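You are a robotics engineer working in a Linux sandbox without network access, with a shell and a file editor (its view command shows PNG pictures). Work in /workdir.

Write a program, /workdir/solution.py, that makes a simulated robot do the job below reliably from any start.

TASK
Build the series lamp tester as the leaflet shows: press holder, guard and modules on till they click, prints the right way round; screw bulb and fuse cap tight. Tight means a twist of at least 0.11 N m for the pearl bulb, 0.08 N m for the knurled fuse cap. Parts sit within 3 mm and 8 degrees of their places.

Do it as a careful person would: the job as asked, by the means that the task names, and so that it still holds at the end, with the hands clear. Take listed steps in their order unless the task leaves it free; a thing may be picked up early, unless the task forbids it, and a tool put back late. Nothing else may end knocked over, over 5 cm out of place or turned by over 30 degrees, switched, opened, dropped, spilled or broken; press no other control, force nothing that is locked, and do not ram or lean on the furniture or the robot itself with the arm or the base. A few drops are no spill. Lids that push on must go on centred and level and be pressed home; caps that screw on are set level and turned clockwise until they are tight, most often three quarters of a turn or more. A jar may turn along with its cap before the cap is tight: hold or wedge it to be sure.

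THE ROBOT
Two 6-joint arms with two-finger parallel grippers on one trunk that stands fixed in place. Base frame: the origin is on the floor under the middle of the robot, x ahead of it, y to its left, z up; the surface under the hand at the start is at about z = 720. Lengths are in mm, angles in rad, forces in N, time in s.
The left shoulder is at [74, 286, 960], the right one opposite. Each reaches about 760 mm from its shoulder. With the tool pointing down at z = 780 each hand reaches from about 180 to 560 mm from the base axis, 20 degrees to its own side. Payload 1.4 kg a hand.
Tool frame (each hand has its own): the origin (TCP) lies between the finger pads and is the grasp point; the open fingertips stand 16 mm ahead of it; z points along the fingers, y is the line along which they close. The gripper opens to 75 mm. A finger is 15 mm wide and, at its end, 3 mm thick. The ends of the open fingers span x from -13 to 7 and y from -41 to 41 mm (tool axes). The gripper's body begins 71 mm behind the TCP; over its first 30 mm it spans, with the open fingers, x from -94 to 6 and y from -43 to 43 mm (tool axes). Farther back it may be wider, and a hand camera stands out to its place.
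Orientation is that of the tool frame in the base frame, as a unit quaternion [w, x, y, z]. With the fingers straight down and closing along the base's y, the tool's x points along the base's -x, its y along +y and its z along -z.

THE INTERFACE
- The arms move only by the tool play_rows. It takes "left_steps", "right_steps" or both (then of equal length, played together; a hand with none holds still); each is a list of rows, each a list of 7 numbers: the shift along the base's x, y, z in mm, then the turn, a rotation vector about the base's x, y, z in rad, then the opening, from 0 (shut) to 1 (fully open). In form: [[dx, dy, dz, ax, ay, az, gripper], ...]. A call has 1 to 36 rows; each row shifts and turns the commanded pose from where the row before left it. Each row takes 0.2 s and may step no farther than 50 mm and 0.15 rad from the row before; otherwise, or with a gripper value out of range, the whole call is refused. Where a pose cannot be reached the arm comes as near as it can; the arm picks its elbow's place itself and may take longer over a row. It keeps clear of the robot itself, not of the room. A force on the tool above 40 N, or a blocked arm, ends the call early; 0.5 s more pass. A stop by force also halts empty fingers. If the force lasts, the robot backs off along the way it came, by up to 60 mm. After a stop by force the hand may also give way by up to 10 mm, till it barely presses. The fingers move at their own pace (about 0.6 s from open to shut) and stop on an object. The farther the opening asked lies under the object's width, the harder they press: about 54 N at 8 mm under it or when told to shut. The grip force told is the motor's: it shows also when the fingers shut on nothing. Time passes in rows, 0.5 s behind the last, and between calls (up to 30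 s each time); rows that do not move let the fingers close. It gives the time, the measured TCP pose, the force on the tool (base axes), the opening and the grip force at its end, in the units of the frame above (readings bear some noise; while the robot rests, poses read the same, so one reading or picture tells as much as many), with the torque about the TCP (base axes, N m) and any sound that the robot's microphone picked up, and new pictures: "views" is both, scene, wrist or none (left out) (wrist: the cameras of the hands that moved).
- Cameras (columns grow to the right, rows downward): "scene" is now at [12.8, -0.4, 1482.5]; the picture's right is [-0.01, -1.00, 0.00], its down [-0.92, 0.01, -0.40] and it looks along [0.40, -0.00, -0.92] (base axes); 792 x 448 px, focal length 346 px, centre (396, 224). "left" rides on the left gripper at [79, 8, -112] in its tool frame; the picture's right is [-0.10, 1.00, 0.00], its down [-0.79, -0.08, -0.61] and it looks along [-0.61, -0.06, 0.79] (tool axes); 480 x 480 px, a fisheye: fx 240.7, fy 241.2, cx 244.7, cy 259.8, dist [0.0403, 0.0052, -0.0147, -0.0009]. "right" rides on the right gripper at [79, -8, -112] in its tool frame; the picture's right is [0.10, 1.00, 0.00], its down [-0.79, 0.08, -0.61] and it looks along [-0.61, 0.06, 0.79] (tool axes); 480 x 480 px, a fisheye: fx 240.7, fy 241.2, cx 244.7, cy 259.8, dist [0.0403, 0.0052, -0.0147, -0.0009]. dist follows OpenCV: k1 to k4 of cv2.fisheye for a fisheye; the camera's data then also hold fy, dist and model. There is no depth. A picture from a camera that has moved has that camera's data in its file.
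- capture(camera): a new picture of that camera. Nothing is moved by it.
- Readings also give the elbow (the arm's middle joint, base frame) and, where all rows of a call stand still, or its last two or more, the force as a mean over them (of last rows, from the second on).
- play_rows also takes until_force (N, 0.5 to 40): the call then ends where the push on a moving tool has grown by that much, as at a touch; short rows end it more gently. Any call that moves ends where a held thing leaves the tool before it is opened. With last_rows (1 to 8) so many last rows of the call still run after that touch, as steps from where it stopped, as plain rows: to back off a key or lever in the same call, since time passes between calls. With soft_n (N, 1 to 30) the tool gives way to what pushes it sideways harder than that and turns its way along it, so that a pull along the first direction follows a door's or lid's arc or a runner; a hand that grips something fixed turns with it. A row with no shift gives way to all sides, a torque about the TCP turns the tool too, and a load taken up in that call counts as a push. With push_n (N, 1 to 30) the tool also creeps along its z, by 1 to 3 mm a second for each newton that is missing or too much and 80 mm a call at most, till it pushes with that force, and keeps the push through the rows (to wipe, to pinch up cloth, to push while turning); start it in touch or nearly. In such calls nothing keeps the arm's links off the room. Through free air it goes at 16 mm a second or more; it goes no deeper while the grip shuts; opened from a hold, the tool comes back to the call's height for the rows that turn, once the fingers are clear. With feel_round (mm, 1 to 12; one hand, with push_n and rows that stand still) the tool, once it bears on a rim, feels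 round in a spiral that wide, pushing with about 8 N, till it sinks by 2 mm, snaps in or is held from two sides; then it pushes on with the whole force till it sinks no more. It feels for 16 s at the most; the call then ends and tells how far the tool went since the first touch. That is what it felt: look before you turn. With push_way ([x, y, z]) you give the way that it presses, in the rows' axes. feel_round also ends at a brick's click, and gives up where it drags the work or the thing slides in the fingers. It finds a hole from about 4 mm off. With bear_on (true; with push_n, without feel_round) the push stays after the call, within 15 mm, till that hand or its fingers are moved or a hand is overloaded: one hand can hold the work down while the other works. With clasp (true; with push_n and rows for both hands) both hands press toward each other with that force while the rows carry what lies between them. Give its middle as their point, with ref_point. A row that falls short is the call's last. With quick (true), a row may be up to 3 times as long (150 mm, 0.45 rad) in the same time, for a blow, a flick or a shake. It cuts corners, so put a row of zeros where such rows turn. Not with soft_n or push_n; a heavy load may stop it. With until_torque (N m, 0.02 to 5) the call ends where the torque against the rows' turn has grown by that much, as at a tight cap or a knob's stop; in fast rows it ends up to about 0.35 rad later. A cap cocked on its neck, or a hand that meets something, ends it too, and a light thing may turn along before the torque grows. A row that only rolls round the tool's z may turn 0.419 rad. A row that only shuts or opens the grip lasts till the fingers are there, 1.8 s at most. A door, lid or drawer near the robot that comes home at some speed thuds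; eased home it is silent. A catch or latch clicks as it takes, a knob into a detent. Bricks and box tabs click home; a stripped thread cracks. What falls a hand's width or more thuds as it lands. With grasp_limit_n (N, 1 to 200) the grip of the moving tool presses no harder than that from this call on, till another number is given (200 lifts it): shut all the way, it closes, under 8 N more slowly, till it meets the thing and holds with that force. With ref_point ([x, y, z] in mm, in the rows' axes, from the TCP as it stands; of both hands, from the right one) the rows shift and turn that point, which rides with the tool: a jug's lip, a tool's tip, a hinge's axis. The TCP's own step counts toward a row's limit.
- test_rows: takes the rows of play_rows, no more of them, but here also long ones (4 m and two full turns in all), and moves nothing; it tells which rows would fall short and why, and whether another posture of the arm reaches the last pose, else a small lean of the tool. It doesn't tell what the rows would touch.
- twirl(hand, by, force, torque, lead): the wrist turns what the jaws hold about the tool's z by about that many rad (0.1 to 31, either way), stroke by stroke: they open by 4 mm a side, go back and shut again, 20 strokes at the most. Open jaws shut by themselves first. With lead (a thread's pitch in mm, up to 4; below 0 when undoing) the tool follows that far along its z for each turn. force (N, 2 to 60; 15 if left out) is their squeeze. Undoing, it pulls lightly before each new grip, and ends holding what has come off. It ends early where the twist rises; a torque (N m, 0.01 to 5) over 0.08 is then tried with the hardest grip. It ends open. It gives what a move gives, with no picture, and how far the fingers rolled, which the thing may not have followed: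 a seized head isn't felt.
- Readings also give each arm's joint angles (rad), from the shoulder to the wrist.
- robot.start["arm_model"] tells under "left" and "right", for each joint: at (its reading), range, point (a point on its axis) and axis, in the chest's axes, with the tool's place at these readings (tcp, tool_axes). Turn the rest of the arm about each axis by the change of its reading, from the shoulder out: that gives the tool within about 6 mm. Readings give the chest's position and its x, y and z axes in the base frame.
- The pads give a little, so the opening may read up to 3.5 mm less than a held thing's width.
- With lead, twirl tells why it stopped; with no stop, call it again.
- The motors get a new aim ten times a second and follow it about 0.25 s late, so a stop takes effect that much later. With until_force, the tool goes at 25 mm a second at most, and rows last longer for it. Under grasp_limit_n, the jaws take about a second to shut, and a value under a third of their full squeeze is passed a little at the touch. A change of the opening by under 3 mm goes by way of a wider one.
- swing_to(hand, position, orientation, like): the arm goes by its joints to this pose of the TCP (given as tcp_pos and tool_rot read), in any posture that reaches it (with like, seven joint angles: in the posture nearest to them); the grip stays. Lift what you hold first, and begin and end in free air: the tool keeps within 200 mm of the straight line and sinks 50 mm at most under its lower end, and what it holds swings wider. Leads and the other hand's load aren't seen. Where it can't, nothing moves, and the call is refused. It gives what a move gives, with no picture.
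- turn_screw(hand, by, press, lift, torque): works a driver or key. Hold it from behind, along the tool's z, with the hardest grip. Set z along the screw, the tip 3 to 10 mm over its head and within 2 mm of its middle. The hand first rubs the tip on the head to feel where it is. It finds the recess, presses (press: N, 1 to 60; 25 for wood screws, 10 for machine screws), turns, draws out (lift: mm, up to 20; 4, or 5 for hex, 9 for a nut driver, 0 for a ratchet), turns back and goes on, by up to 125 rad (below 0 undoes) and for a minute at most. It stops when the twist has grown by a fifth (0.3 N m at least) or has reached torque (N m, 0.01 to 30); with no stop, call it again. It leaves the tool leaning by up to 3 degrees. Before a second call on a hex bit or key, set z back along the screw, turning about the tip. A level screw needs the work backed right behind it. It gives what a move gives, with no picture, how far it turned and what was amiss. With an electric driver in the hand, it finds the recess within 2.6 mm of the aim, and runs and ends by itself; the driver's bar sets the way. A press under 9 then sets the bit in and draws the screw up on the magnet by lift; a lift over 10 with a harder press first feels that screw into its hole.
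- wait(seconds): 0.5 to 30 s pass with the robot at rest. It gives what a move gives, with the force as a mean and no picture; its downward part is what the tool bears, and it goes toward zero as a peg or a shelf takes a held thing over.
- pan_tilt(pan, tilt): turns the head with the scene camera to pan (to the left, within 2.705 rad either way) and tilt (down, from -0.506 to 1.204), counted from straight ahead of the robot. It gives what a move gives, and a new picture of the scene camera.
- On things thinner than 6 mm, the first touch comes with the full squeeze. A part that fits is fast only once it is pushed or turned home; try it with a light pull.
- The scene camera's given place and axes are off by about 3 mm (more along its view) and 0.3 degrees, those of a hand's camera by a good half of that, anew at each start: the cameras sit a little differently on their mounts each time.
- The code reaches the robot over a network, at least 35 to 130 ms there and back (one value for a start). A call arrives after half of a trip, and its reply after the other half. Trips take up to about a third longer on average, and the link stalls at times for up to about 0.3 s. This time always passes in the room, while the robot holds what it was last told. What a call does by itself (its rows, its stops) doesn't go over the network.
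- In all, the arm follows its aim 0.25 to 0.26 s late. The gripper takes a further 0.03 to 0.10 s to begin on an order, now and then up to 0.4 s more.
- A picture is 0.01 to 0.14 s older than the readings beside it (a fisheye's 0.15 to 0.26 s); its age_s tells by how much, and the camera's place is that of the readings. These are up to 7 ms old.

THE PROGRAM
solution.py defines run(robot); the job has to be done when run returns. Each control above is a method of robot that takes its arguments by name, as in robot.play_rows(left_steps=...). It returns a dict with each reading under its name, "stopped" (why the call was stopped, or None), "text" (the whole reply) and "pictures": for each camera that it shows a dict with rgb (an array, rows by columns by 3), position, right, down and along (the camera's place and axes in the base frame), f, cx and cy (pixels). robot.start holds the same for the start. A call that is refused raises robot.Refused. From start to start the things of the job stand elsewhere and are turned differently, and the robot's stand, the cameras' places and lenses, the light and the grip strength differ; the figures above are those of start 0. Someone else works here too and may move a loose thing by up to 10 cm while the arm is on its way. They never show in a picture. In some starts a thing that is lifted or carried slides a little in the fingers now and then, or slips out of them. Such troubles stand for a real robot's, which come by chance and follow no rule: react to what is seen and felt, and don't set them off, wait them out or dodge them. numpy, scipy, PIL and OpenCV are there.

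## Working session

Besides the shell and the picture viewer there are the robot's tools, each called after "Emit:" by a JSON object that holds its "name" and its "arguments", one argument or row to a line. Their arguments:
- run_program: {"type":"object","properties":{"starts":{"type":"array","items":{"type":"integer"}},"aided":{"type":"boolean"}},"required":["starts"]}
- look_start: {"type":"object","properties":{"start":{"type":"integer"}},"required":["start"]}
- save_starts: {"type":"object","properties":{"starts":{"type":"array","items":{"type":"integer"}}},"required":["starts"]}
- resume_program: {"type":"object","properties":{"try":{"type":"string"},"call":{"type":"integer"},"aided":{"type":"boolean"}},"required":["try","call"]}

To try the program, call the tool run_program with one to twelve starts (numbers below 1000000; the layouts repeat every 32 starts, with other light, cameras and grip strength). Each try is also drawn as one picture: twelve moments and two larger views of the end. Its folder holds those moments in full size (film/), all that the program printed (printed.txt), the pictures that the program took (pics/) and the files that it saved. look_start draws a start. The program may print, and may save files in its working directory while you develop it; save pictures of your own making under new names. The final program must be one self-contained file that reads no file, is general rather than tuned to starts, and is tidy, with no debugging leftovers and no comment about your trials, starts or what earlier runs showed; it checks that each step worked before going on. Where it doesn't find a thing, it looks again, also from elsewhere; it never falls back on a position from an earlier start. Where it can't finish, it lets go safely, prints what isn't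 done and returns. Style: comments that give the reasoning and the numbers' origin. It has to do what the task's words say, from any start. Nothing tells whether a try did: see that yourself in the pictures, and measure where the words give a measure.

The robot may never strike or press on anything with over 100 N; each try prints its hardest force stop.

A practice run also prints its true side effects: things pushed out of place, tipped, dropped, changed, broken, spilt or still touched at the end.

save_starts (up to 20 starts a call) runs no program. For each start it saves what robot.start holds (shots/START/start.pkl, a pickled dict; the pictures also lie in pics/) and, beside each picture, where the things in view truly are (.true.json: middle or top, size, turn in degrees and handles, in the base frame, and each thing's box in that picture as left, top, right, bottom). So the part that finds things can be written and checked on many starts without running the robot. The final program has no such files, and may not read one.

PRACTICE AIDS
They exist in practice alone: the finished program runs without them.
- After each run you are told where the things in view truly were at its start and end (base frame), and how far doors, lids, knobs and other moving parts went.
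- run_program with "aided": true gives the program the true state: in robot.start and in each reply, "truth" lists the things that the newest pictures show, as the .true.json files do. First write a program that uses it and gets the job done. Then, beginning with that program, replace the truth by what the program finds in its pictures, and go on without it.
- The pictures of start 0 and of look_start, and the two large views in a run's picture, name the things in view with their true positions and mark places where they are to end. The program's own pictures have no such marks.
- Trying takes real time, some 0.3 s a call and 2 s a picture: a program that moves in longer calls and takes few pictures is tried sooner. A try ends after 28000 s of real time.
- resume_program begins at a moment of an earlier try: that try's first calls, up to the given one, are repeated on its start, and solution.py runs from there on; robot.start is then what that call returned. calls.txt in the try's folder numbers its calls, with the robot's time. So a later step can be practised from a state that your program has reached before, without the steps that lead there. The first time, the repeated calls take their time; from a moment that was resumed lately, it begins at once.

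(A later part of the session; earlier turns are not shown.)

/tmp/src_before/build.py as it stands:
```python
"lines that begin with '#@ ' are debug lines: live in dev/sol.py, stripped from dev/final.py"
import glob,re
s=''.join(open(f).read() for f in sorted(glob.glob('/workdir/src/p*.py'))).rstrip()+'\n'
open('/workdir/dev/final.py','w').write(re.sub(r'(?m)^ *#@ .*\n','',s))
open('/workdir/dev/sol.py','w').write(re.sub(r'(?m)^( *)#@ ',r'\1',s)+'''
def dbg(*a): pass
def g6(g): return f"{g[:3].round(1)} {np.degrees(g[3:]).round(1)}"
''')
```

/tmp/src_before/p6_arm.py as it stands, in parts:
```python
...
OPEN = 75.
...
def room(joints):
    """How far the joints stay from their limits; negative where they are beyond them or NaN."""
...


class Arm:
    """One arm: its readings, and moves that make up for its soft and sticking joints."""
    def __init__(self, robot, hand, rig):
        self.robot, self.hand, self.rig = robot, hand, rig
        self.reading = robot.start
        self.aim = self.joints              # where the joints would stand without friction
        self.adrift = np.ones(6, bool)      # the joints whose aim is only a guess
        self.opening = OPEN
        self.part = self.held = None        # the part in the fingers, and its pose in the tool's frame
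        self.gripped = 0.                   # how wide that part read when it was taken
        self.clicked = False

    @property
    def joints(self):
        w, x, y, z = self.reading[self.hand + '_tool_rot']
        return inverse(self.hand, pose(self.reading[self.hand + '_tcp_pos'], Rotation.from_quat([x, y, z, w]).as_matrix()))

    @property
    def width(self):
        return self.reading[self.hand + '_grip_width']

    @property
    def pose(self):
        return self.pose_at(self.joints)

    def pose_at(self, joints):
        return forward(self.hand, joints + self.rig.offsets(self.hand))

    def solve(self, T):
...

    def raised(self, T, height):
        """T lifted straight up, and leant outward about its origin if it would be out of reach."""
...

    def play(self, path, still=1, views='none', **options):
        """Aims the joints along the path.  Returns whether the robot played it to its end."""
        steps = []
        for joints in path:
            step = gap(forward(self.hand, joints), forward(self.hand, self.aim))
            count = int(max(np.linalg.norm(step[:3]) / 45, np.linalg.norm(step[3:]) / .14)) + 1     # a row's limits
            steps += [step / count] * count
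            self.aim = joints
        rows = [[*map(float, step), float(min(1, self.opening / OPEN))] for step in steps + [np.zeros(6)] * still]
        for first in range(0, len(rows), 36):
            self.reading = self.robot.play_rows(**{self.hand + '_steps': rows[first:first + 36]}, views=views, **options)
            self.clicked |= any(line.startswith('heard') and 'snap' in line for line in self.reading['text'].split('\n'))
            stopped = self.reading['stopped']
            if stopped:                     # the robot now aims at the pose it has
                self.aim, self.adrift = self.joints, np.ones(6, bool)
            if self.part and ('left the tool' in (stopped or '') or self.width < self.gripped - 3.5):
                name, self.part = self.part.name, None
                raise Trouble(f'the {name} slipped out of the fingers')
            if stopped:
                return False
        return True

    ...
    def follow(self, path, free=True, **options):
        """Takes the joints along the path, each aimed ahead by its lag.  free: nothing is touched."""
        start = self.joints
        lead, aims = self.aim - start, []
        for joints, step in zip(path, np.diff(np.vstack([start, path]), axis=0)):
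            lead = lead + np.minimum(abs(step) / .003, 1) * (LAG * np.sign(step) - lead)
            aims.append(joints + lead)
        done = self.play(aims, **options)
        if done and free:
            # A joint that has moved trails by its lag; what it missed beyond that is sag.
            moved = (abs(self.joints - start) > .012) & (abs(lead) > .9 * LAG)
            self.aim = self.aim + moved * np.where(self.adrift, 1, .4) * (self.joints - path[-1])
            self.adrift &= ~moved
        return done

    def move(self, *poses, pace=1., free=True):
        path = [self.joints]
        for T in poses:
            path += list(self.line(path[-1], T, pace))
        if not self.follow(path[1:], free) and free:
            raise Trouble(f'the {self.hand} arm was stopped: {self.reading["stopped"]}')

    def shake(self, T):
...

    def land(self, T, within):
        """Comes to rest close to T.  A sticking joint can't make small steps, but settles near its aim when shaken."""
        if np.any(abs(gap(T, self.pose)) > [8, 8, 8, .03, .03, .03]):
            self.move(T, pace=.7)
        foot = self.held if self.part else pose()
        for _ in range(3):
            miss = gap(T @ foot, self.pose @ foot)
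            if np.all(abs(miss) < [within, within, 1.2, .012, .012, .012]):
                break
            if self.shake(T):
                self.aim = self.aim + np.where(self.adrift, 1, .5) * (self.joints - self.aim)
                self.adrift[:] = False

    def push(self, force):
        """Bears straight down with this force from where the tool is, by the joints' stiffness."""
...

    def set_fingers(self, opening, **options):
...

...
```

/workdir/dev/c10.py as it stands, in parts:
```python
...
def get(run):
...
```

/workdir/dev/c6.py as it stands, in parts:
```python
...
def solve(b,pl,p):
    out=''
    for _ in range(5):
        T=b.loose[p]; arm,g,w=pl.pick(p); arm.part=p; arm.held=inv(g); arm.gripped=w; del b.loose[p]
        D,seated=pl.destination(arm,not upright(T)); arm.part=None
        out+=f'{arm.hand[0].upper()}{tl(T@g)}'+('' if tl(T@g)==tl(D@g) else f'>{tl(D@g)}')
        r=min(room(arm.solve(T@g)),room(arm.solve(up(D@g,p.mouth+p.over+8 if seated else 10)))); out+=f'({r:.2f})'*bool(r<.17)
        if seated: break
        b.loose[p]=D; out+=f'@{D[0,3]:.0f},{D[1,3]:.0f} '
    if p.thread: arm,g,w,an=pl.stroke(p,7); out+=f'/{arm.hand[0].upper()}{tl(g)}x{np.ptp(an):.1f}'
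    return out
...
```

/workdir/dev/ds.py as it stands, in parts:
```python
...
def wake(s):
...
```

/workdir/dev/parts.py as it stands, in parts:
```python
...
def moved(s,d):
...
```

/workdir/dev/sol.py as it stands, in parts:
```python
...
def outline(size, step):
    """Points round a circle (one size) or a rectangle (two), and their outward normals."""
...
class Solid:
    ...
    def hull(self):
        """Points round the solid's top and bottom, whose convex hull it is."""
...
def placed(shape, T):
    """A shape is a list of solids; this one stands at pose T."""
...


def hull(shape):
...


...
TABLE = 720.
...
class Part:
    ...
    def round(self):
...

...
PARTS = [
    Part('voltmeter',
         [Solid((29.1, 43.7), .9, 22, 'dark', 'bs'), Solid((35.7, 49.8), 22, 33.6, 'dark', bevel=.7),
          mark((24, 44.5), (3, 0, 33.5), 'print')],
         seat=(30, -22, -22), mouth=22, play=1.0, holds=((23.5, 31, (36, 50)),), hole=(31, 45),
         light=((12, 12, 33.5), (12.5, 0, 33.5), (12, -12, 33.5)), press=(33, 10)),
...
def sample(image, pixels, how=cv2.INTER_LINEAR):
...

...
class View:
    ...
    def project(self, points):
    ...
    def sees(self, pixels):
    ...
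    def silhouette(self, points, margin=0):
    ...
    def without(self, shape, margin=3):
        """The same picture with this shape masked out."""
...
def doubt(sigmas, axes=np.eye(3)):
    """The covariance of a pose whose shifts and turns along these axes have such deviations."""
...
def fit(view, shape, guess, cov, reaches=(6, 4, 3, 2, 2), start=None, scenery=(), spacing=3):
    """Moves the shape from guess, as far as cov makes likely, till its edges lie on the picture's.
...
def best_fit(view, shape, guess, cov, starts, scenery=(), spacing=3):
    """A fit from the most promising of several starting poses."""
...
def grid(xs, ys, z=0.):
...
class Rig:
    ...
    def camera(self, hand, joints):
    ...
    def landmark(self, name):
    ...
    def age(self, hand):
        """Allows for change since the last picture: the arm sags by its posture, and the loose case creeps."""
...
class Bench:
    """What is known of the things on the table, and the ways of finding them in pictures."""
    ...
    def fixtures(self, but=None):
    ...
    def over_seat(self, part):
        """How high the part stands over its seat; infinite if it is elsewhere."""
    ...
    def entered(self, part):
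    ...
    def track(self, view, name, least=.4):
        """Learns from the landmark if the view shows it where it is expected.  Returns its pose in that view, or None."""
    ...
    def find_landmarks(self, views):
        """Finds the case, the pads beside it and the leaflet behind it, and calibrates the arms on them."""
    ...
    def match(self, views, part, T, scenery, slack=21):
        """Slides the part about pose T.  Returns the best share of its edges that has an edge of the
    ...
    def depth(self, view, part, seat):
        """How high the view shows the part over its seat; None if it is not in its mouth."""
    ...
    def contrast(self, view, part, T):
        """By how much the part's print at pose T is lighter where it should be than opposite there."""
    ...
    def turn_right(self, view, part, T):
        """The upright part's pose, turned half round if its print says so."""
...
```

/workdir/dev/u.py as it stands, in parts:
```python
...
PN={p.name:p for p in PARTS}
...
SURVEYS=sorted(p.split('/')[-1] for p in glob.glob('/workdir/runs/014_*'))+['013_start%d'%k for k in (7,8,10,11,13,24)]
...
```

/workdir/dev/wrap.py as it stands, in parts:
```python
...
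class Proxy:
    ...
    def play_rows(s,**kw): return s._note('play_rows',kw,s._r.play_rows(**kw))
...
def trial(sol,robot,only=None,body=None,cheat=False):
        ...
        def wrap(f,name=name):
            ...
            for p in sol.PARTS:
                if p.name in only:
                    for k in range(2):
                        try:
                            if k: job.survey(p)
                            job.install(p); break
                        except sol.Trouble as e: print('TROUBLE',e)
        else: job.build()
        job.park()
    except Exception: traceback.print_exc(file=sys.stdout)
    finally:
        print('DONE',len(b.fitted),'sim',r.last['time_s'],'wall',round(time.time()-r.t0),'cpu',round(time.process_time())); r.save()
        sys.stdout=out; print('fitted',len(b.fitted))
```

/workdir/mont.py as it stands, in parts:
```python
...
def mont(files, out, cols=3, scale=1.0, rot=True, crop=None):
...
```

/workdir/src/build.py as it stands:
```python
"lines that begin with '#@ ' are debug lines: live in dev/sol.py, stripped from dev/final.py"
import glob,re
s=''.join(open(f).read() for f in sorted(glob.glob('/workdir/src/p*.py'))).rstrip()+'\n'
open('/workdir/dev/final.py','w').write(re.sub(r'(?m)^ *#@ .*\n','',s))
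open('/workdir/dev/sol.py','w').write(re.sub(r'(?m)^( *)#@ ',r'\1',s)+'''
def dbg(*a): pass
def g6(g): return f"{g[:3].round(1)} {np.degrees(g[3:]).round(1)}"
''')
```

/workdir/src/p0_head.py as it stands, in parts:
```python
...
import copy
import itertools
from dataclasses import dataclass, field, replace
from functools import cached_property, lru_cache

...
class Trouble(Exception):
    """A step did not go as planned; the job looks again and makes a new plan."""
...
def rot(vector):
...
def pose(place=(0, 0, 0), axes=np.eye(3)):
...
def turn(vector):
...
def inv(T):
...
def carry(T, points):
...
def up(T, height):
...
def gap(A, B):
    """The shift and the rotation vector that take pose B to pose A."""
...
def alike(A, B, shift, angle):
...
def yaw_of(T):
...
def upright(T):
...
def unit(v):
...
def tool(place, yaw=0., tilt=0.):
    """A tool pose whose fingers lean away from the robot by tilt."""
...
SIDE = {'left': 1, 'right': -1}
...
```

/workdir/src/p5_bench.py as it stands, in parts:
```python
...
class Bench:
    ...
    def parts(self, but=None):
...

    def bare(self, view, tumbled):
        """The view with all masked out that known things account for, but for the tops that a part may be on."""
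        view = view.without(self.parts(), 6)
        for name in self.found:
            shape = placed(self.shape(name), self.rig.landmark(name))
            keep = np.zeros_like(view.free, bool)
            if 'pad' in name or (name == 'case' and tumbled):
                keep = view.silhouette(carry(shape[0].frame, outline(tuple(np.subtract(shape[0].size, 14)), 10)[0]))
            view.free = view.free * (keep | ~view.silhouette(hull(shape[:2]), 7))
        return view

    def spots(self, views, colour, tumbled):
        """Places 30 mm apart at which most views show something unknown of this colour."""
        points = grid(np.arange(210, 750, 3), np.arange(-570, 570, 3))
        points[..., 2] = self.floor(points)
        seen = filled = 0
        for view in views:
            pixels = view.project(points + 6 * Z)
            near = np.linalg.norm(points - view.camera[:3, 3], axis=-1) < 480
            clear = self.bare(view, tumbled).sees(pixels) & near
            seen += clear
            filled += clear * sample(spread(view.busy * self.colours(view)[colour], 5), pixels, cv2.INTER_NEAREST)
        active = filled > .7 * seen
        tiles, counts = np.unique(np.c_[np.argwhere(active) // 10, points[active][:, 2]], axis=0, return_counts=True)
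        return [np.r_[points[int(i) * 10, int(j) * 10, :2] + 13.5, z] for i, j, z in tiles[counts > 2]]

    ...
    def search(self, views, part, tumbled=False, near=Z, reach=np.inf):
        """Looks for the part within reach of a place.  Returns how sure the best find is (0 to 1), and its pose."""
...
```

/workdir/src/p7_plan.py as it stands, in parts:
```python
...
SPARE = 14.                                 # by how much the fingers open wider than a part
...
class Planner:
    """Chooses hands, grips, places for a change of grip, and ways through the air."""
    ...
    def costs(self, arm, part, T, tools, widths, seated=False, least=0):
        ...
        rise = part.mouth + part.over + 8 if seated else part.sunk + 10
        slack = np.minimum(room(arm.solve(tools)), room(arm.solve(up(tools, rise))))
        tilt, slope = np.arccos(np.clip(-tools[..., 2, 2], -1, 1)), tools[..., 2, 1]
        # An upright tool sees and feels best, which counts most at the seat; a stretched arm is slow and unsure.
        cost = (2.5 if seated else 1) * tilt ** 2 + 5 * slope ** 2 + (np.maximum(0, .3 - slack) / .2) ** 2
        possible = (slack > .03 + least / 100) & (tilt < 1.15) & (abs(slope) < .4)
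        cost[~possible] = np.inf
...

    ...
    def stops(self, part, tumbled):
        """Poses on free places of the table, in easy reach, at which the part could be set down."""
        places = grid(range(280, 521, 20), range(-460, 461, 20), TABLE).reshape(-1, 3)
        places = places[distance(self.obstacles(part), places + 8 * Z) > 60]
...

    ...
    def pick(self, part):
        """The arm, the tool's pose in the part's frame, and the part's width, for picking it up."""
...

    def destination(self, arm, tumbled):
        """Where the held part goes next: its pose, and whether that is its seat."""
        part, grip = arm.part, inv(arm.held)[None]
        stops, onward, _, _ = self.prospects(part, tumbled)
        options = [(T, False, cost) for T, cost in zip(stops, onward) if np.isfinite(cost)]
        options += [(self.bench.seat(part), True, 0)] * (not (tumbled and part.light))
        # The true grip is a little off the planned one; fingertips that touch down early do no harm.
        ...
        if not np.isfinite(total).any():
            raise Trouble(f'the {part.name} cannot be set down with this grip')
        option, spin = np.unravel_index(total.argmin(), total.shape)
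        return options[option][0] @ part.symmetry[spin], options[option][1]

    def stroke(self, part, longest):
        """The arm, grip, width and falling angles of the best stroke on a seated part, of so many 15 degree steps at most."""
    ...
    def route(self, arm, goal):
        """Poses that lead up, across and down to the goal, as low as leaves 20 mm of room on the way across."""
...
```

View /workdir/v/a.png

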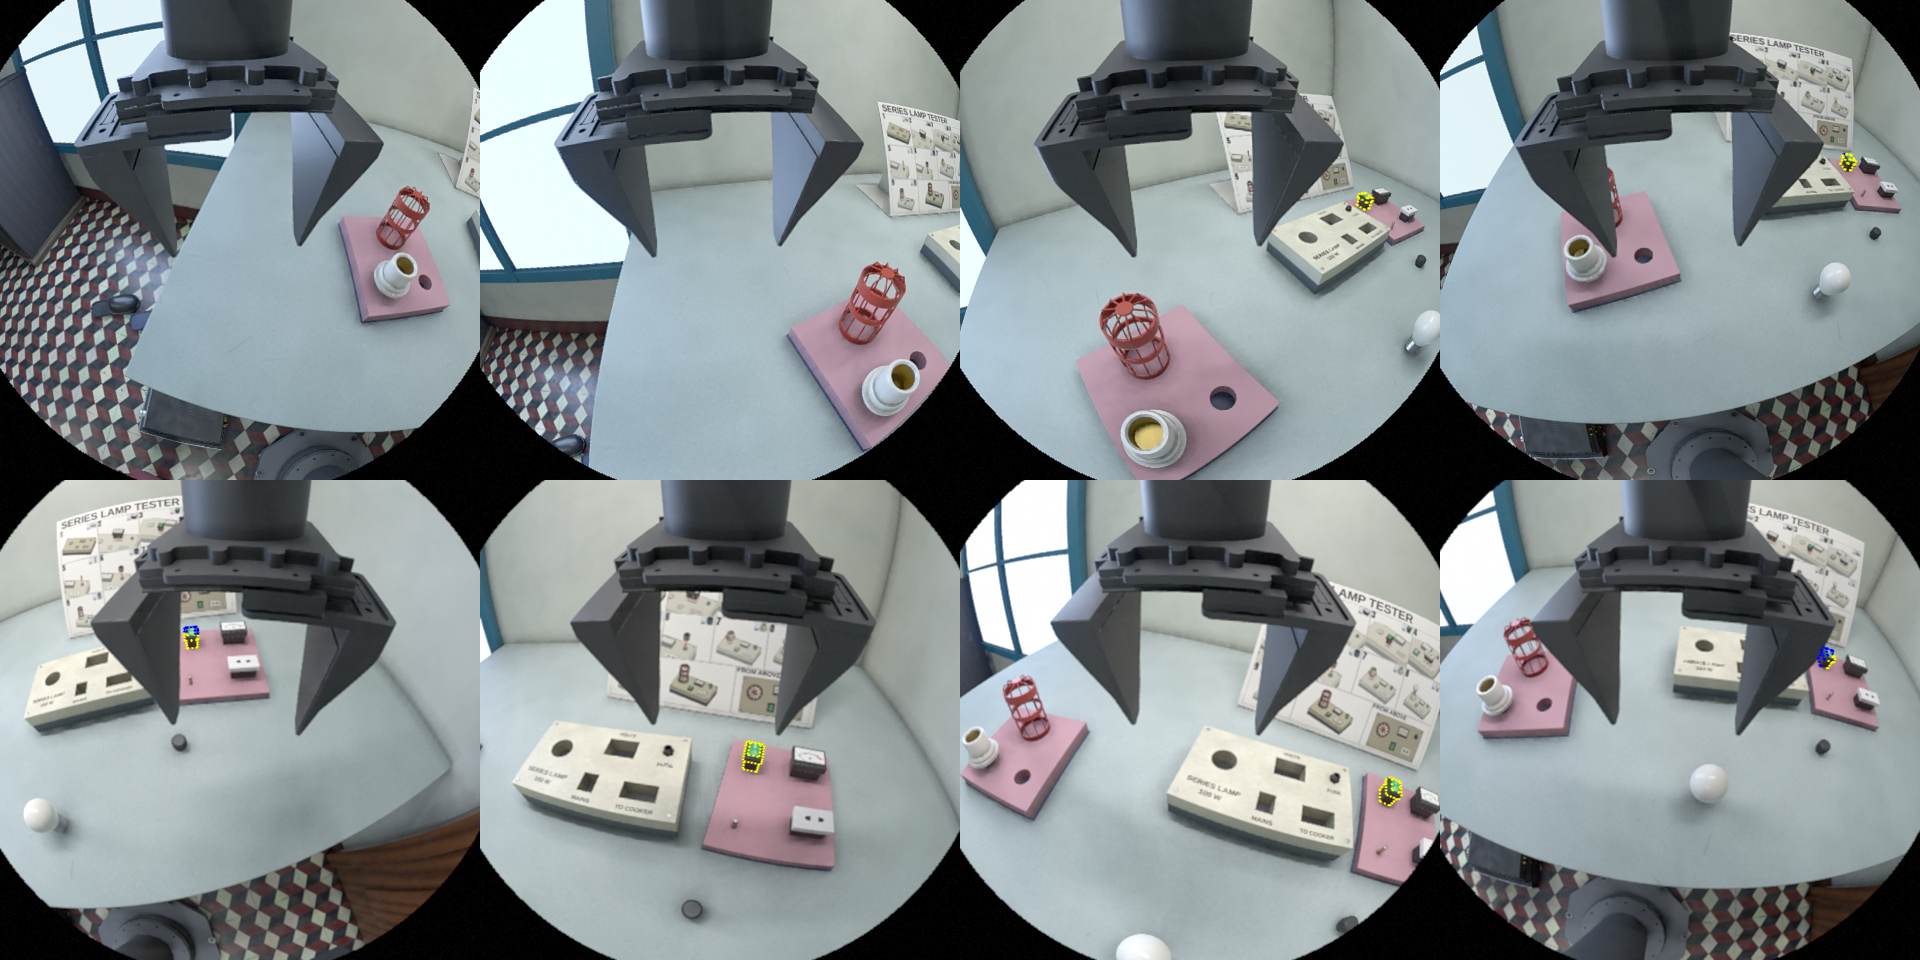

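```bash
cd /workdir && python3 - <<'EOF'
p='src/p5_bench.py'
s=open(p).read()
i=s.index("    def bare(self, view, tumbled):"); j=s.index("    def spots(self, views, colour, tumbled):")
s=s[:i]+'''    def bare(self, view, tumbled):
        """The view with all masked out that known things account for, but for the tops that a part may be on."""
        view = view.without(self.parts(), 6)
        known = np.zeros_like(view.free, bool)
        for name in reversed(self.found):           # the leaflet stands behind the rest
            shape = placed(self.shape(name), self.rig.landmark(name))
            known |= view.silhouette(hull(shape[:2]), 7)
            if 'pad' in name or (name == 'case' and tumbled):
                inner = outline(tuple(np.subtract(shape[0].size, 14)), 10)[0]
                known &= ~view.silhouette(carry(shape[0].frame, inner))
        view.free = view.free * ~known
        return view

'''+s[j:]
open(p,'w').write(s)
EOF
python3 src/build.py; cd dev; cat > t.py <<'EOF'
from c10 import *
b,views,P=get('014_start9'); p=PN['switch']; W=P['switch']; del b.loose[p]
S=b.spots(views,'dark',False); print([s for s in S if np.linalg.norm((s-W[:3,3])[:2])<50]); print(b.search(views,p))
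ims=[]
for run in SURVEYS:
    b,views,P=get(run); g=grid(range(100,800,3),range(700,-700,-3),TABLE)[::-1]; acc=[]
    for v in views:
        px=v.project(g); w=v.sees(px)/np.linalg.norm(g-v.camera[:3,3],axis=-1)**8; acc.append((sample(v.rgb,px)*w[...,None],w))
    im=(sum(a for a,_ in acc)/(sum(w for _,w in acc)[...,None]+1e-40)).astype(np.uint8)[...,::-1].copy()
    for x in (280,320): im[(800-x)//3]=(0,0,255)
    cv2.putText(im,f"{run[4:]} {b.rig.landmark('case')[:2,3].round()}",(5,15),0,.5,(0,0,255)); ims.append(im[::-1,::-1])
mont(ims,'/workdir/v/a.png',4,1)
EOF
export OPENBLAS_NUM_THREADS=1; timeout 400 python3 t.py
```

```text
[array([ 643.5 , -406.5 ,  735.88]), array([ 643.5 , -376.5 ,  735.88]), array([ 673.5 , -436.5 ,  735.88]), array([ 673.5 , -406.5 ,  735.88]), array([ 673.5 , -376.5 ,  735.88]), array([ 703.5, -436.5,  720. ]), array([ 703.5 , -436.5 ,  735.88]), array([ 703.5, -406.5,  720. ]), array([ 703.5 , -406.5 ,  735.88])]
(np.float64(0.25433892665271224), array([[   0.98,    0.18,   -0.  ,  665.26],
       [  -0.18,    0.98,    0.  , -407.52],
       [   0.  ,   -0.  ,    1.  ,  736.06],
       [   0.  ,    0.  ,    0.  ,    1.  ]]))
```

View /workdir/v/a.png

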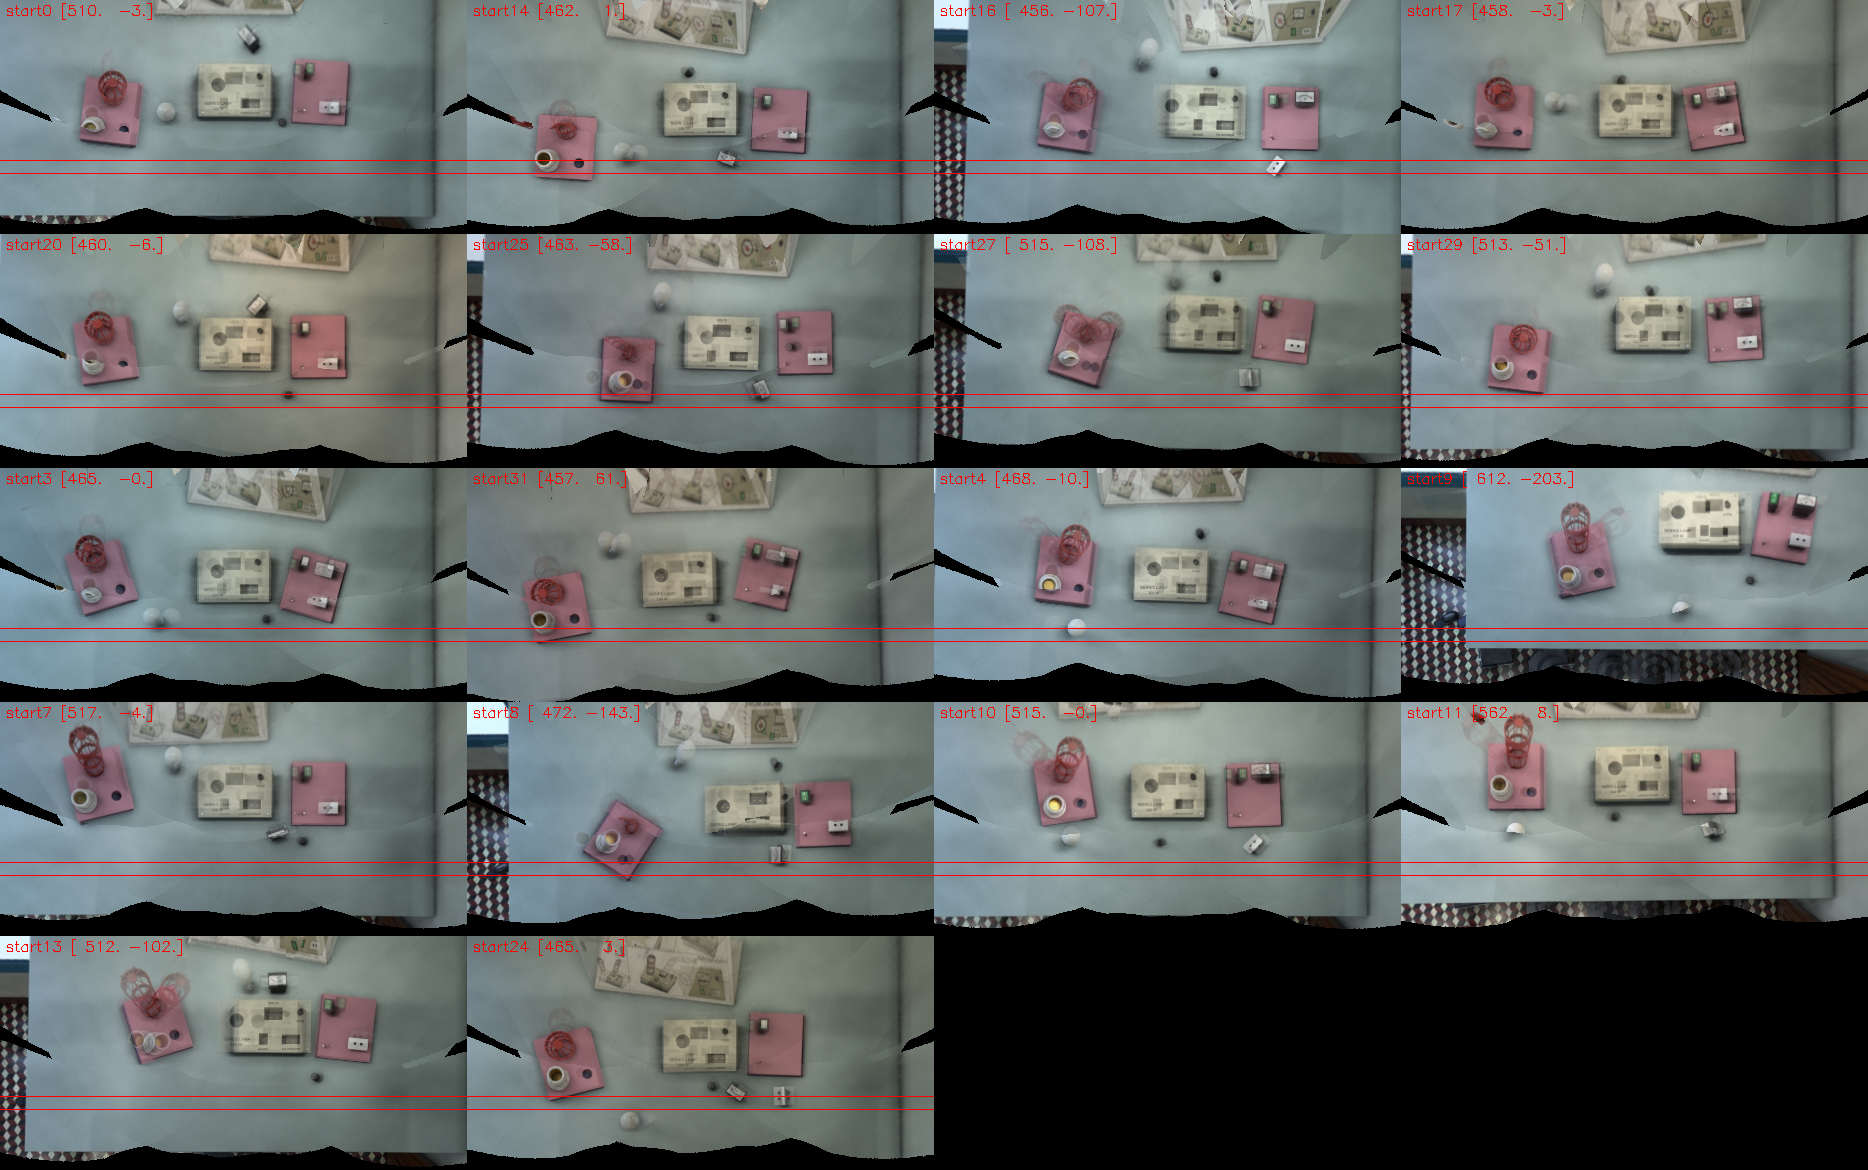

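```bash
cd /workdir && python3 - <<'EOF'
def sub(path,a,b):
    s=open(path).read(); assert s.count(a)==1,(path,a,s.count(a)); open(path,'w').write(s.replace(a,b))
p='src/p6_arm.py'
sub(p,'''        self.gripped = 0.                   # how wide that part read when it was taken
''','''        self.gripped = 0.                   # how wide that part read when it was taken
''')
sub(p,'''        done = self.play(aims, **options)
        if done and free:
''','''        done = self.play(aims, **options)
        if done and free:
            if not alike(self.pose, self.pose_at(path[-1]), 35, .15):
                return False
''')
sub(p,'''            raise Trouble(f'the {self.hand} arm was stopped: {self.reading["stopped"]}')
''','''            raise Trouble(f'the {self.hand} arm did not get there ({self.reading["stopped"] or "it fell short"})')
''')
sub(p,'''        if np.any(abs(gap(T, self.pose)) > [8, 8, 8, .03, .03, .03]):
            self.move(T, pace=.7)
        foot = self.held if self.part else pose()
        for _ in range(3):
            miss = gap(T @ foot, self.pose @ foot)
            if np.all(abs(miss) < [within, within, 1.2, .012, .012, .012]):
                break
''','''        if not alike(T, self.pose, 8, .03):
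            self.move(T, pace=.7)
        foot = self.held if self.part else pose()
        for _ in range(4):
            if alike(T @ foot, self.pose @ foot, (within, within, 1.8), .012):
                break
''')
p='src/p7_plan.py'
sub(p,'''        slack = np.minimum(room(arm.solve(tools)), room(arm.solve(up(tools, rise))))
''','''        joints = arm.solve(tools)
        slack = np.minimum(room(joints), room(arm.solve(up(tools, rise))))
''')
sub(p,'''        # An upright tool sees and feels best, which counts most at the seat; a stretched arm is slow and unsure.
        cost = (2.5 if seated else 1) * tilt ** 2 + 5 * slope ** 2 + (np.maximum(0, .3 - slack) / .2) ** 2
''','''        # An upright tool sees and feels best, and a stretched elbow wavers; both count most at the seat.
        cost = (2.5 if seated else 1) * (tilt ** 2 + .8 * np.fmax(0, -.4 - joints[..., 2]) ** 2)
        cost += 5 * slope ** 2 + (np.maximum(0, .3 - slack) / .2) ** 2
''')
sub(p,"grid(range(280, 521, 20), range(-460, 461, 20), TABLE)","grid(range(320, 521, 20), range(-440, 441, 20), TABLE)")
EOF
cat > src/p8_job.py <<'EOF'
# ----------------------------------------------------------------------------------- the job

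# For the left hand (x, y, yaw, tilt): between them these views cover its half of the table twice.
OUTLOOKS = ((370, 390, .4, 0), (550, 350, 0, .3), (520, 120, -.3, .3), (370, 90, 0, 0))
CLOSE_LOOK = 55     # this far over a grip, the fingertips are 20 mm or more over any part
SURE = .17          # from close by, parts score 0.3 to 0.5 and clutter up to 0.12


class Job:
    def __init__(self, robot):
        self.bench = Bench()
        self.arms = [Arm(robot, hand, self.bench.rig) for hand in SIDE]
        self.planner = Planner(self.bench, self.arms)
        self.out = list(self.arms)          # the arms that are not parked
        self.surveys = 0
        self.taken_at = None                # the pose at which the held part was picked up
        self.fast = None                    # the last part that clicked or came tight

    @property
    def carrier(self):
        return next((arm for arm in self.arms if arm.part), None)

    def park(self, but=None):
        for arm in [arm for arm in self.out if arm is not but]:
            arm.move(*self.planner.route(arm, tool((300, 400 * SIDE[arm.hand], 960))))
            self.out.remove(arm)

    def travel(self, arm, goal):
        """Only one arm at a time is out, so they never meet."""
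        self.park(but=arm)
        self.out = [arm]
        arm.move(*self.planner.route(arm, goal))

    def look(self, arm):
        """A picture, and the case's pose in it if that shows."""
        self.bench.rig.age(arm.hand)
        view = arm.look()
        masked = view.without(arm.load, 6)
        case = self.bench.track(masked, 'case', .15)
        view.camera = masked.camera
        return view, case

    def survey(self, wanted):
        """Finds everything anew.  From the second time on, the wanted part may have tumbled."""
        bench, views = self.bench, []
        shift = rot(Z * 2.4 * self.surveys) @ X * 25 * (self.surveys > 0)       # other views each time
        for arm in self.arms:
            side = SIDE[arm.hand]
            for x, y, yaw, tilt in OUTLOOKS:
                outlook = tool(shift + (x, y * side, 930), yaw * side, tilt)
                self.travel(arm, arm.raised(outlook, 50 if arm.part else 0))
                bench.rig.age(arm.hand)
                views.append(arm.look().without(arm.load, 6))
        self.park()
        self.surveys += 1
        in_mouth = bench.entered(wanted)
        bench.loose = {}
        bench.find_landmarks(views)
        if 'case' not in bench.found:
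            raise Trouble('the case is not to be seen')
        if in_mouth:
            bench.loose[wanted] = up(bench.seat(wanted), 2)
        # Big parts come first, so that their edges are not taken for small ones.
        for part in sorted(PARTS, key=lambda part: -np.ptp(hull(part.shape), axis=0).prod()):
            if part not in bench.fitted and not (part is wanted and (in_mouth or self.carrier)):
                sure, T = bench.search(views, part)
                if sure < 1.5 * SURE and part is wanted and self.surveys > 1:
                    sure, T = bench.search(views, part, tumbled=True)
                #@ dbg('survey', part, T, f'{sure:.2f}')
                if sure > SURE / 2:
                    bench.loose[part] = T

    def approach(self, part):
        """Brings a hand over the part and finds it there, or within the 10 cm by which it may have been moved."""
        bench = self.bench
        if part not in bench.loose:
            raise Trouble(f'the {part.name} is not to be seen')
        arm, grip, width = self.planner.pick(part)
        for _ in range(5):
            expected, looker = bench.loose[part], arm
            arm.opening = OPEN
            self.travel(arm, arm.raised(expected @ grip, CLOSE_LOOK))
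            view, _ = self.look(arm)
            place = carry(expected, part.middle)
            for reach in (40, 140):
                sure, T = bench.search([view], part, not upright(expected), place, reach)
                #@ dbg('close', part, T, f'{sure:.2f} reach {reach}')
                if sure > SURE:
                    break
            else:
                bench.let_down.append((part, expected[:3, 3]))
                raise Trouble(f'the {part.name} is not where it was')
            bench.loose[part] = bench.turn_right(view, part, T) if part.light and upright(T) else T
            #@ part.light and dbg('print', part, bench.loose[part], f'{bench.contrast(view, part, bench.loose[part]):.2f}')
            arm, grip, width = self.planner.pick(part)
            if arm is looker and np.linalg.norm(carry(T, part.middle) - place) < 25:
                return arm, grip, width
        raise Trouble(f'the {part.name} cannot be pinned down')

    def grasp(self, arm, part, width, squeeze):
        arm.set_fingers(0, grasp_limit_n=squeeze)
        #@ dbg('width', None, None, arm.hand, arm.width, 'tilt', round(np.degrees(np.arccos(-arm.pose[2, 2]))))
        if not -4.5 < arm.width - width < 2:                # the pads give by up to 3.5 mm
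            arm.set_fingers(width + SPARE)
            raise Trouble(f'the fingers did not close on the {part.name}')

    def fetch(self, part):
        bench = self.bench
        arm, grip, width = self.approach(part)
        T = bench.loose[part]
        arm.opening = width + SPARE
        self.travel(arm, arm.raised(T @ grip, CLOSE_LOOK))
        arm.move(up(T @ grip, 10), T @ grip, pace=.5, free=False)
        found = fit(arm.look(), part.shape, T, doubt([2, 2, 1.5, .01, .01, .03]), scenery=bench.fixtures(), spacing=2)
        #@ dbg('at', part, found.pose, f'{found.score:.2f}/{found.count} moved {g6(gap(found.pose, T))} arm off {g6(gap(arm.pose, found.pose @ grip))}')
        if found.score < .5:
            raise Trouble(f'the {part.name} is not between the fingers')
        arm.land(found.pose @ grip, 1.8)
        held = inv(arm.pose) @ found.pose
        self.grasp(arm, part, width, part.squeeze)
        arm.part, arm.held, arm.gripped = part, held, arm.width
        self.taken_at = found.pose
        del bench.loose[part]
        arm.move(up(arm.pose, part.sunk + 10), pace=.4)

    def inspect(self, arm, view):
        """Measures how the held part sits in the fingers.  Returns the line of sight.

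        A picture tells little along that line, so there the old figure stands unless the part has clearly slid.
        """
        guess, shape = arm.pose @ arm.held, arm.part.shape
        scenery = self.bench.fixtures() if arm.part.over else ()        # the bulb hides some of the guard
        sight = unit(guess[:3, 3] - view.camera[:3, 3])
        cov = doubt([2, 2, 2, .015, .015, .015])
        cov[:3, :3] -= np.outer(sight, sight) * (2 ** 2 - .3 ** 2)
        found = fit(view, shape, guess, cov, (5, 3, 2, 2), scenery=scenery, spacing=2)
        if found.score < .65:
            cov = doubt([5, 2, 5, .02, .15, .02], arm.pose[:3, :3])
            slid = best_fit(view, shape, guess, cov, [up(guess, -drop) for drop in (0, 5, 10)], scenery)
            found = slid if slid.score > found.score + .2 else found
        #@ dbg('in hand', None, None, f'{found.score:.2f}/{found.count} {g6(gap(found.pose, guess))}')
        if found.score < .4:
            raise Trouble(f'the {arm.part.name} does not show in the fingers')
        arm.held = inv(arm.pose) @ found.pose
        return sight

    def let_go(self, arm, T):
        """Leaves the held part at pose T and lifts the hand off it."""
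        part = arm.part
        arm.push(0)
        arm.set_fingers(arm.gripped + SPARE)
        self.bench.loose[part] = T
        arm.move(up(arm.pose, 8), arm.raised(arm.pose, CLOSE_LOOK), pace=.6)

    def set_down(self, arm, T):
        self.travel(arm, arm.raised(T @ inv(arm.held), arm.part.sunk + 25))
        with suppress(Trouble):             # if the picture shows nothing sure, the old figure has to do
            self.inspect(arm, self.look(arm)[0])
        goal = T @ inv(arm.held)
        arm.land(up(goal, 8), 3)
        arm.move(up(goal, -4), pace=.3, free=False)         # the soft arm makes a newton of those 4 mm
        self.let_go(arm, T)

    def insert(self, arm, T):
        """Puts the held part into its mouth: it hovers 3 mm over that till a picture shows it in line, then goes down."""
        bench, part = self.bench, arm.part
        in_case = inv(bench.rig.landmark('case')) @ T
        hover, stuck, misses = part.mouth + part.over + 3, False, 0
        self.travel(arm, arm.raised(T @ inv(arm.held), hover + 22))
        for attempt in range(30):
            view, case = self.look(arm)
            if case is None:
                raise Trouble('the case is not where it was')
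            sight = self.inspect(arm, view)
            # If it keeps missing, the error is likely where the picture is blind: toward or away from the camera.
            seat = pose(unit(sight * [1, 1, 0]) * (0, 0, 0, 1.5, -1.5, 3, -3)[misses % 7]) @ case @ in_case
            offset = gap(arm.pose @ arm.held, seat)
            #@ dbg('STUCK' if stuck else 'offset', part, arm.pose @ arm.held, g6(offset))
            if stuck and -4 < offset[2] - part.mouth < 8:
                # It stands on the rim, and that tells how far along the line of sight it is.
                arm.held = inv(arm.pose) @ pose(sight * (part.mouth - offset[2]) / sight[2]) @ arm.pose @ arm.held
                offset[2] = part.mouth
            goal = seat @ inv(arm.held)
            if stuck:
                arm.move(up(arm.pose, 4), pace=.5, free=False)
                hover, stuck, misses = min(hover, max(offset[2], part.mouth) + 3), False, misses + 1
            elif abs(offset[2] - hover) < 3 and np.all(abs(offset[:2]) < part.play + attempt / 40):
                stuck = not self.go_in(arm, goal)
                if not stuck:
                    return goal
                continue
            arm.land(up(goal, hover), .6 * part.play)
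        arm.move(up(arm.pose, 10), free=False)
        raise Trouble(f'the {part.name} does not go into its mouth')

    def go_in(self, arm, goal):
        """Aims 11 mm under the mouth, which makes some 3 N if the part stands on the rim; then it is shaken."""
        def inside():
            #@ dbg('went', None, None, g6(gap(arm.pose, goal)))
            return arm.clicked or gap(arm.pose, goal)[2] < arm.part.mouth - 4
        arm.clicked = False
        arm.move(up(goal, arm.part.mouth - 11), pace=.3, free=False)
        if not inside():
            arm.shake(up(goal, arm.part.mouth - 11))
        return inside()

    def press_home(self, arm):
        """The catches take some 12 N.  At 35 N the robot would stop by itself."""
        for force in (8, 14, 20):
            if not arm.clicked:
                arm.push(force)
                #@ dbg('push', None, None, force, arm.clicked, arm.pose[2, 3].round(1))
        return arm.clicked

    def deliver(self, arm):
        bench, part = self.bench, arm.part
        T, seated = self.planner.destination(arm, self.taken_at)
        #@ dbg('to', None, None, seated, T[:3, 3].round(), T[2, :3].round(1))
        if not seated:
            return self.set_down(arm, T)
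        start = part.thread[0] * part.thread[1] if part.thread else 0
        try:
            goal = self.insert(arm, T)
            if not arm.clicked:
                arm.move(up(goal, start - 3), pace=.3, free=False)
            if part.press and self.press_home(arm):
                self.fast = part
        except Trouble:
            if not arm.part and np.linalg.norm(gap(arm.pose @ arm.held, T)[:2]) < 5:
                bench.loose[part] = up(T, 2)            # it slipped right over its mouth, so look there first
            raise
        self.let_go(arm, up(bench.seat(part), start))
        self.check(arm, part)

    def check(self, arm, part):
        """Measures how deep the part sits in its mouth.  If it is home and fast, it counts as fitted."""
        bench = self.bench
        view, case = self.look(arm)
        if case is None:
            raise Trouble('the case is not where it was')
        del bench.loose[part]
        height = bench.depth(view, part, case @ pose(part.seat))
        if height is None:
            raise Trouble(f'the {part.name} is not in its mouth')
        if height < 2 and (self.fast is part or not (part.press or part.thread)):
            bench.fitted.append(part)
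        else:
            bench.loose[part] = up(bench.seat(part), height)

    def visit(self, part, steps):
        """Brings the best hand for a stroke over a part that is in its mouth, and checks on it."""
        arm, grip, width, angles = self.planner.stroke(part, steps)
        arm.opening = width + SPARE
        self.travel(arm, arm.raised(self.bench.loose[part] @ turn(Z * angles[0]) @ grip, CLOSE_LOOK))
        self.check(arm, part)
        return arm, grip, width, angles

    def press(self, part):
        """Presses a part that is in its mouth home, with the fingertips on its rim."""
        arm, grip, width, angles = self.visit(part, 0)
        if not (part.press and self.bench.entered(part)):
            return
        goal = up(self.bench.loose[part] @ turn(Z * angles[0]) @ grip, part.press[0] - part.holds[0][0])
        arm.set_fingers(width - part.press[1])
        arm.land(up(goal, 4), .8)
        arm.clicked = False
        arm.move(up(goal, -4), pace=.3, free=False)
        self.press_home(arm)
        self.fast = part                    # it clicked, or was pressed so firmly that it must have done so before
        arm.push(0)
        arm.move(up(arm.pose, 8), arm.raised(arm.pose, 40), pace=.6)
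        arm.set_fingers(width + SPARE)
        self.check(arm, part)

    def screw(self, part):
        """Turns the part clockwise about the upright, stroke by stroke, till a fresh grip soon meets the twist."""
        bench = self.bench
        pitch, turns, twist, squeeze = part.thread
        arm, grip, width, angles = self.visit(part, 7)
        if not bench.entered(part):
            return
        seat, height = bench.seat(part), bench.over_seat(part)

        def arc(angles, height):
            return arm.solve(np.array([up(seat, height) @ turn(Z * angle) @ grip for angle in angles]))
        arm.move(*(up(seat, height + rise) @ turn(Z * angles[0]) @ grip for rise in (10, 0)), pace=.5)
        for _ in range(int((turns + 1.5) * 2 * np.pi / np.ptp(angles))):
            self.grasp(arm, part, width, squeeze)
            before = arm.pose
            ran_free = arm.follow(arc(angles[1:], height - 2), free=False, until_torque=twist)
            turned = -yaw_of(arm.pose @ inv(before))
            #@ dbg('stroke', part, None, ran_free, round(turned, 2), 'of', np.ptp(angles).round(2), 'h', round(height, 1), 'w', arm.width, arm.reading[arm.hand + '_grip_force'], arm.reading[arm.hand + '_ft_torque'])
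            arm.set_fingers(width + SPARE)
            if not ran_free and turned < .5:
                self.fast = part
                break
            height = max(0, height - pitch * turned / 2 / np.pi)
            arm.follow(arc(angles[angles > angles[0] - max(turned, .1)][::-1], height))
        arm.move(up(arm.pose, 8), arm.raised(arm.pose, CLOSE_LOOK), pace=.6)
        self.check(arm, part)

    def install(self, part):
        """Takes the next step for the part, whatever state it is in, till it is fitted."""
        for _ in range(12):
            if self.carrier:
                self.deliver(self.carrier)
            elif not self.bench.entered(part):
                self.fetch(part)
            elif part.thread:
                self.screw(part)
            else:
                self.press(part)
            if part in self.bench.fitted:
                return
        raise Trouble(f'the {part.name} does not get home')

    def build(self):
        """Fits the parts in the leaflet's order.  After any trouble it surveys the table again."""
        for part in PARTS:
            for attempt in range(8):
                try:
                    if attempt or not self.surveys:
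                        self.survey(part)
                    if attempt > 1 and self.carrier:        # this grip has failed twice: take it afresh
                        self.set_down(self.carrier, self.planner.destination(self.carrier, self.taken_at, home=False)[0])
                    self.install(part)
                    print(f'the {part.name} is fitted')
                    break
                except Trouble as trouble:
                    print(f'{trouble}; looking again')
            else:
                return

    def finish(self):
        """Puts back what a hand still holds, and takes both hands clear."""
        with suppress(Trouble):
            if self.carrier:
                self.set_down(self.carrier, self.taken_at)
        with suppress(Trouble):
            self.park()
        missing = [part.name for part in PARTS if part not in self.bench.fitted]
        print(f'not done: {", ".join(missing)}' if missing else 'the lamp tester is built')


def run(robot):
    job = Job(robot)
    job.build()
    job.finish()
EOF
python3 - <<'EOF'
def sub(path,a,b):
    s=open(path).read(); assert s.count(a)==1,(path,a,s.count(a)); open(path,'w').write(s.replace(a,b))
sub('/workdir/src/p0_head.py','import itertools\n','import itertools\nfrom contextlib import suppress\n')
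p='/workdir/src/p6_arm.py'
sub(p,'''    def pose_at(self, joints):''','''    @property
    def load(self):
        """The held part's shape, where it is now."""
        return placed(self.part.shape, self.pose @ self.held) if self.part else []

    def pose_at(self, joints):''')
sub(p,'''            self.reading = self.robot.play_rows(**{self.hand + '_steps': rows[first:first + 36]}, views=views, **options)
''','''            options[self.hand + '_steps'] = rows[first:first + 36]
            try:
                self.reading = self.robot.play_rows(views=views, **options)
            except self.robot.Refused as refusal:
                self.aim, self.adrift = self.joints, np.ones(6, bool)
                raise Trouble(f'a move was refused ({refusal})') from refusal
''')
p='/workdir/src/p7_plan.py'
sub(p,'''    def destination(self, arm, tumbled):
        """Where the held part goes next: its pose, and whether that is its seat."""
        part, grip = arm.part, inv(arm.held)[None]
''','''    def destination(self, arm, taken_at, home=True):
        """Where the held part goes next: its pose, and whether that is its seat.  Failing all else it goes back."""
        part, grip, tumbled = arm.part, inv(arm.held)[None], not upright(taken_at)
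''')
sub(p,"* (not (tumbled and part.light))","* (home and not (tumbled and part.light))")
sub(p,'''            raise Trouble(f'the {part.name} cannot be set down with this grip')
''','''            return taken_at, False
''')
sub('/workdir/dev/wrap.py',"        job.park()\n","        job.finish()\n")
sub('/workdir/dev/c6.py',"pl.destination(arm,not upright(T))","pl.destination(arm,T)")
EOF
cd /workdir; python3 src/build.py; cd dev; tail -22 c6.py | cut -c1-220; cat > c8.py <<'EOF'
from ds import *
S=pickle.load(open('seats.pkl','rb'))
for p in PARTS:
    if sys.argv[1:] and p.name not in sys.argv[1:]: continue
    P,N=[],[]
    for s in S:
        if s['part']!=p.name: continue
        v=wake(s); seat=s['seat']; b=Bench(); b.table_shade={v.hand:s['shade']}
        f=best_fit(v,p.shape,seat,doubt([.4,.4,8,.004,.004,.01]),[up(seat,h) for h in np.arange(0,p.mouth+1,4)],s['scenery'])
        m=b.match([v],p,f.pose,s['scenery'],0)[0]
        h=gap(f.pose,seat)[2]
        (N if s['h'] is None else P).append((m,f.score,h-(s['h'] or 0),f.count))
    print(p.name)
    for t,L in(('pos',P),('neg',N)): print(' ',t,' | '.join('%.2f %.2f %.1f %d'%x for x in sorted(L,reverse=t=='neg')[:8]))
EOF
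export OPENBLAS_NUM_THREADS=1; timeout 500 python3 c8.py
```

```text
    out=''
    for _ in range(5):
        T=b.loose[p]; arm,g,w=pl.pick(p); arm.part=p; arm.held=inv(g); arm.gripped=w; del b.loose[p]
        D,seated=pl.destination(arm,T); arm.part=None
        out+=f'{arm.hand[0].upper()}{tl(T@g)}'+('' if tl(T@g)==tl(D@g) else f'>{tl(D@g)}')
        r=min(room(arm.solve(T@g)),room(arm.solve(up(D@g,p.mouth+p.over+8 if seated else 10)))); out+=f'({r:.2f})'*bool(r<.17)
        if seated: break
        b.loose[p]=D; out+=f'@{D[0,3]:.0f},{D[1,3]:.0f} '
    if p.thread: arm,g,w,an=pl.stroke(p,7); out+=f'/{arm.hand[0].upper()}{tl(g)}x{np.ptp(an):.1f}'
    return out
def one(k):
    t0=time.time(); tr=layout(k)
    if 'case' not in tr: return f'{k} no case'
    b,pl=setup(tr); out=[]
    for p in PARTS:
        try: out.append(solve(b,pl,p) if p in b.loose else '-')
        except Trouble as e: out.append('FAIL '+str(e))
        b.loose.pop(p,None); b.fitted.append(p)
    return f"{k} {tr['case']['centre'][:2]} "+' | '.join(out)+f' {time.time()-t0:.0f}s'
if __name__=='__main__':
    from multiprocessing import Pool
    for l in Pool(2).imap(one,range(32)): print(l,flush=True)
voltmeter
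  pos 0.63 0.99 0.7 91 | 0.67 0.99 0.3 67 | 0.68 0.98 0.7 63 | 0.73 0.97 0.8 106 | 0.74 1.00 0.5 114 | 0.74 1.00 0.7 114 | 0.77 1.00 0.3 132
  neg 0.23 0.35 20.6 84 | 0.22 0.40 2.6 106 | 0.22 0.36 20.1 86 | 0.21 0.44 3.0 104 | 0.20 0.41 3.1 106 | 0.20 0.34 3.1 94 | 0.20 0.42 26.7 33 | 0.20 0.31 2.4 96
switch
  pos 0.72 1.00 -0.5 60 | 0.76 1.00 0.1 64
  neg 0.21 0.26 20.6 92 | 0.20 0.25 -7.3 36 | 0.20 0.21 13.0 66 | 0.20 0.34 3.9 56 | 0.19 0.25 4.7 68 | 0.18 0.25 5.6 64 | 0.18 0.26 7.6 92 | 0.18 0.32 9.5 56
outlet
  pos 0.69 0.99 -0.4 74
  neg 0.33 0.47 8.5 66 | 0.32 0.44 13.5 72 | 0.32 0.44 8.3 82 | 0.30 0.52 8.4 73 | 0.30 0.40 13.1 94 | 0.30 0.57 6.5 70 | 0.29 0.43 11.4 92 | 0.28 0.41 7.0 85
fuse
  pos 0.31 1.00 -2.1 50 | 0.49 0.98 0.3 50 | 0.52 0.89 0.8 50 | 0.57 0.97 0.7 50 | 0.64 0.93 -1.2 50
  neg 0.68 0.00 0.0 0 | 0.43 1.00 -1.0 50 | 0.22 0.37 1.3 50 | 0.13 0.34 8.8 50 | 0.12 0.32 0.7 50 | 0.11 0.39 8.8 50 | 0.11 0.21 11.3 50 | 0.10 0.30 4.8 50
fuse cap
  pos 0.70 0.89 -0.9 28 | 0.71 0.83 -0.6 36 | 0.72 1.00 -0.4 28 | 0.72 0.73 -0.8 33 | 0.76 0.91 -0.7 35
  neg 0.24 0.41 -2.0 29 | 0.23 0.56 -1.0 36 | 0.21 0.44 -1.8 36 | 0.20 0.37 -2.6 38 | 0.20 0.44 -1.4 36 | 0.20 0.19 1.3 111 | 0.20 0.39 -1.5 33 | 0.20 0.31 -1.4 32
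lamp holder
  pos 0.66 0.70 -0.9 127 | 0.68 0.80 -0.5 101 | 0.69 0.88 -0.8 136 | 0.70 0.86 -0.8 137
  neg 0.11 0.18 22.6 108 | 0.05 0.15 21.3 110 | 0.05 0.16 20.7 108 | 0.05 0.20 26.6 109 | 0.04 0.20 20.8 110 | 0.04 0.10 28.6 114 | 0.02 0.34 15.1 76 | 0.02 0.11 2.6 130
bulb
  pos 0.51 0.82 -0.2 50 | 0.52 0.64 -0.5 53 | 0.61 0.80 -1.0 46 | 0.62 0.82 0.3 50
  neg 0.32 0.41 -10.1 41 | 0.21 0.32 17.6 72 | 0.18 0.28 14.3 69 | 0.14 0.42 18.2 50
guard
  pos 0.62 0.92 -0.3 111 | 0.65 0.82 -0.2 130
  neg 0.00 0.05 -2.0 108 | 0.00 0.04 -4.6 113 | 0.00 0.04 8.5 140 | 0.00 0.02 11.8 152
```

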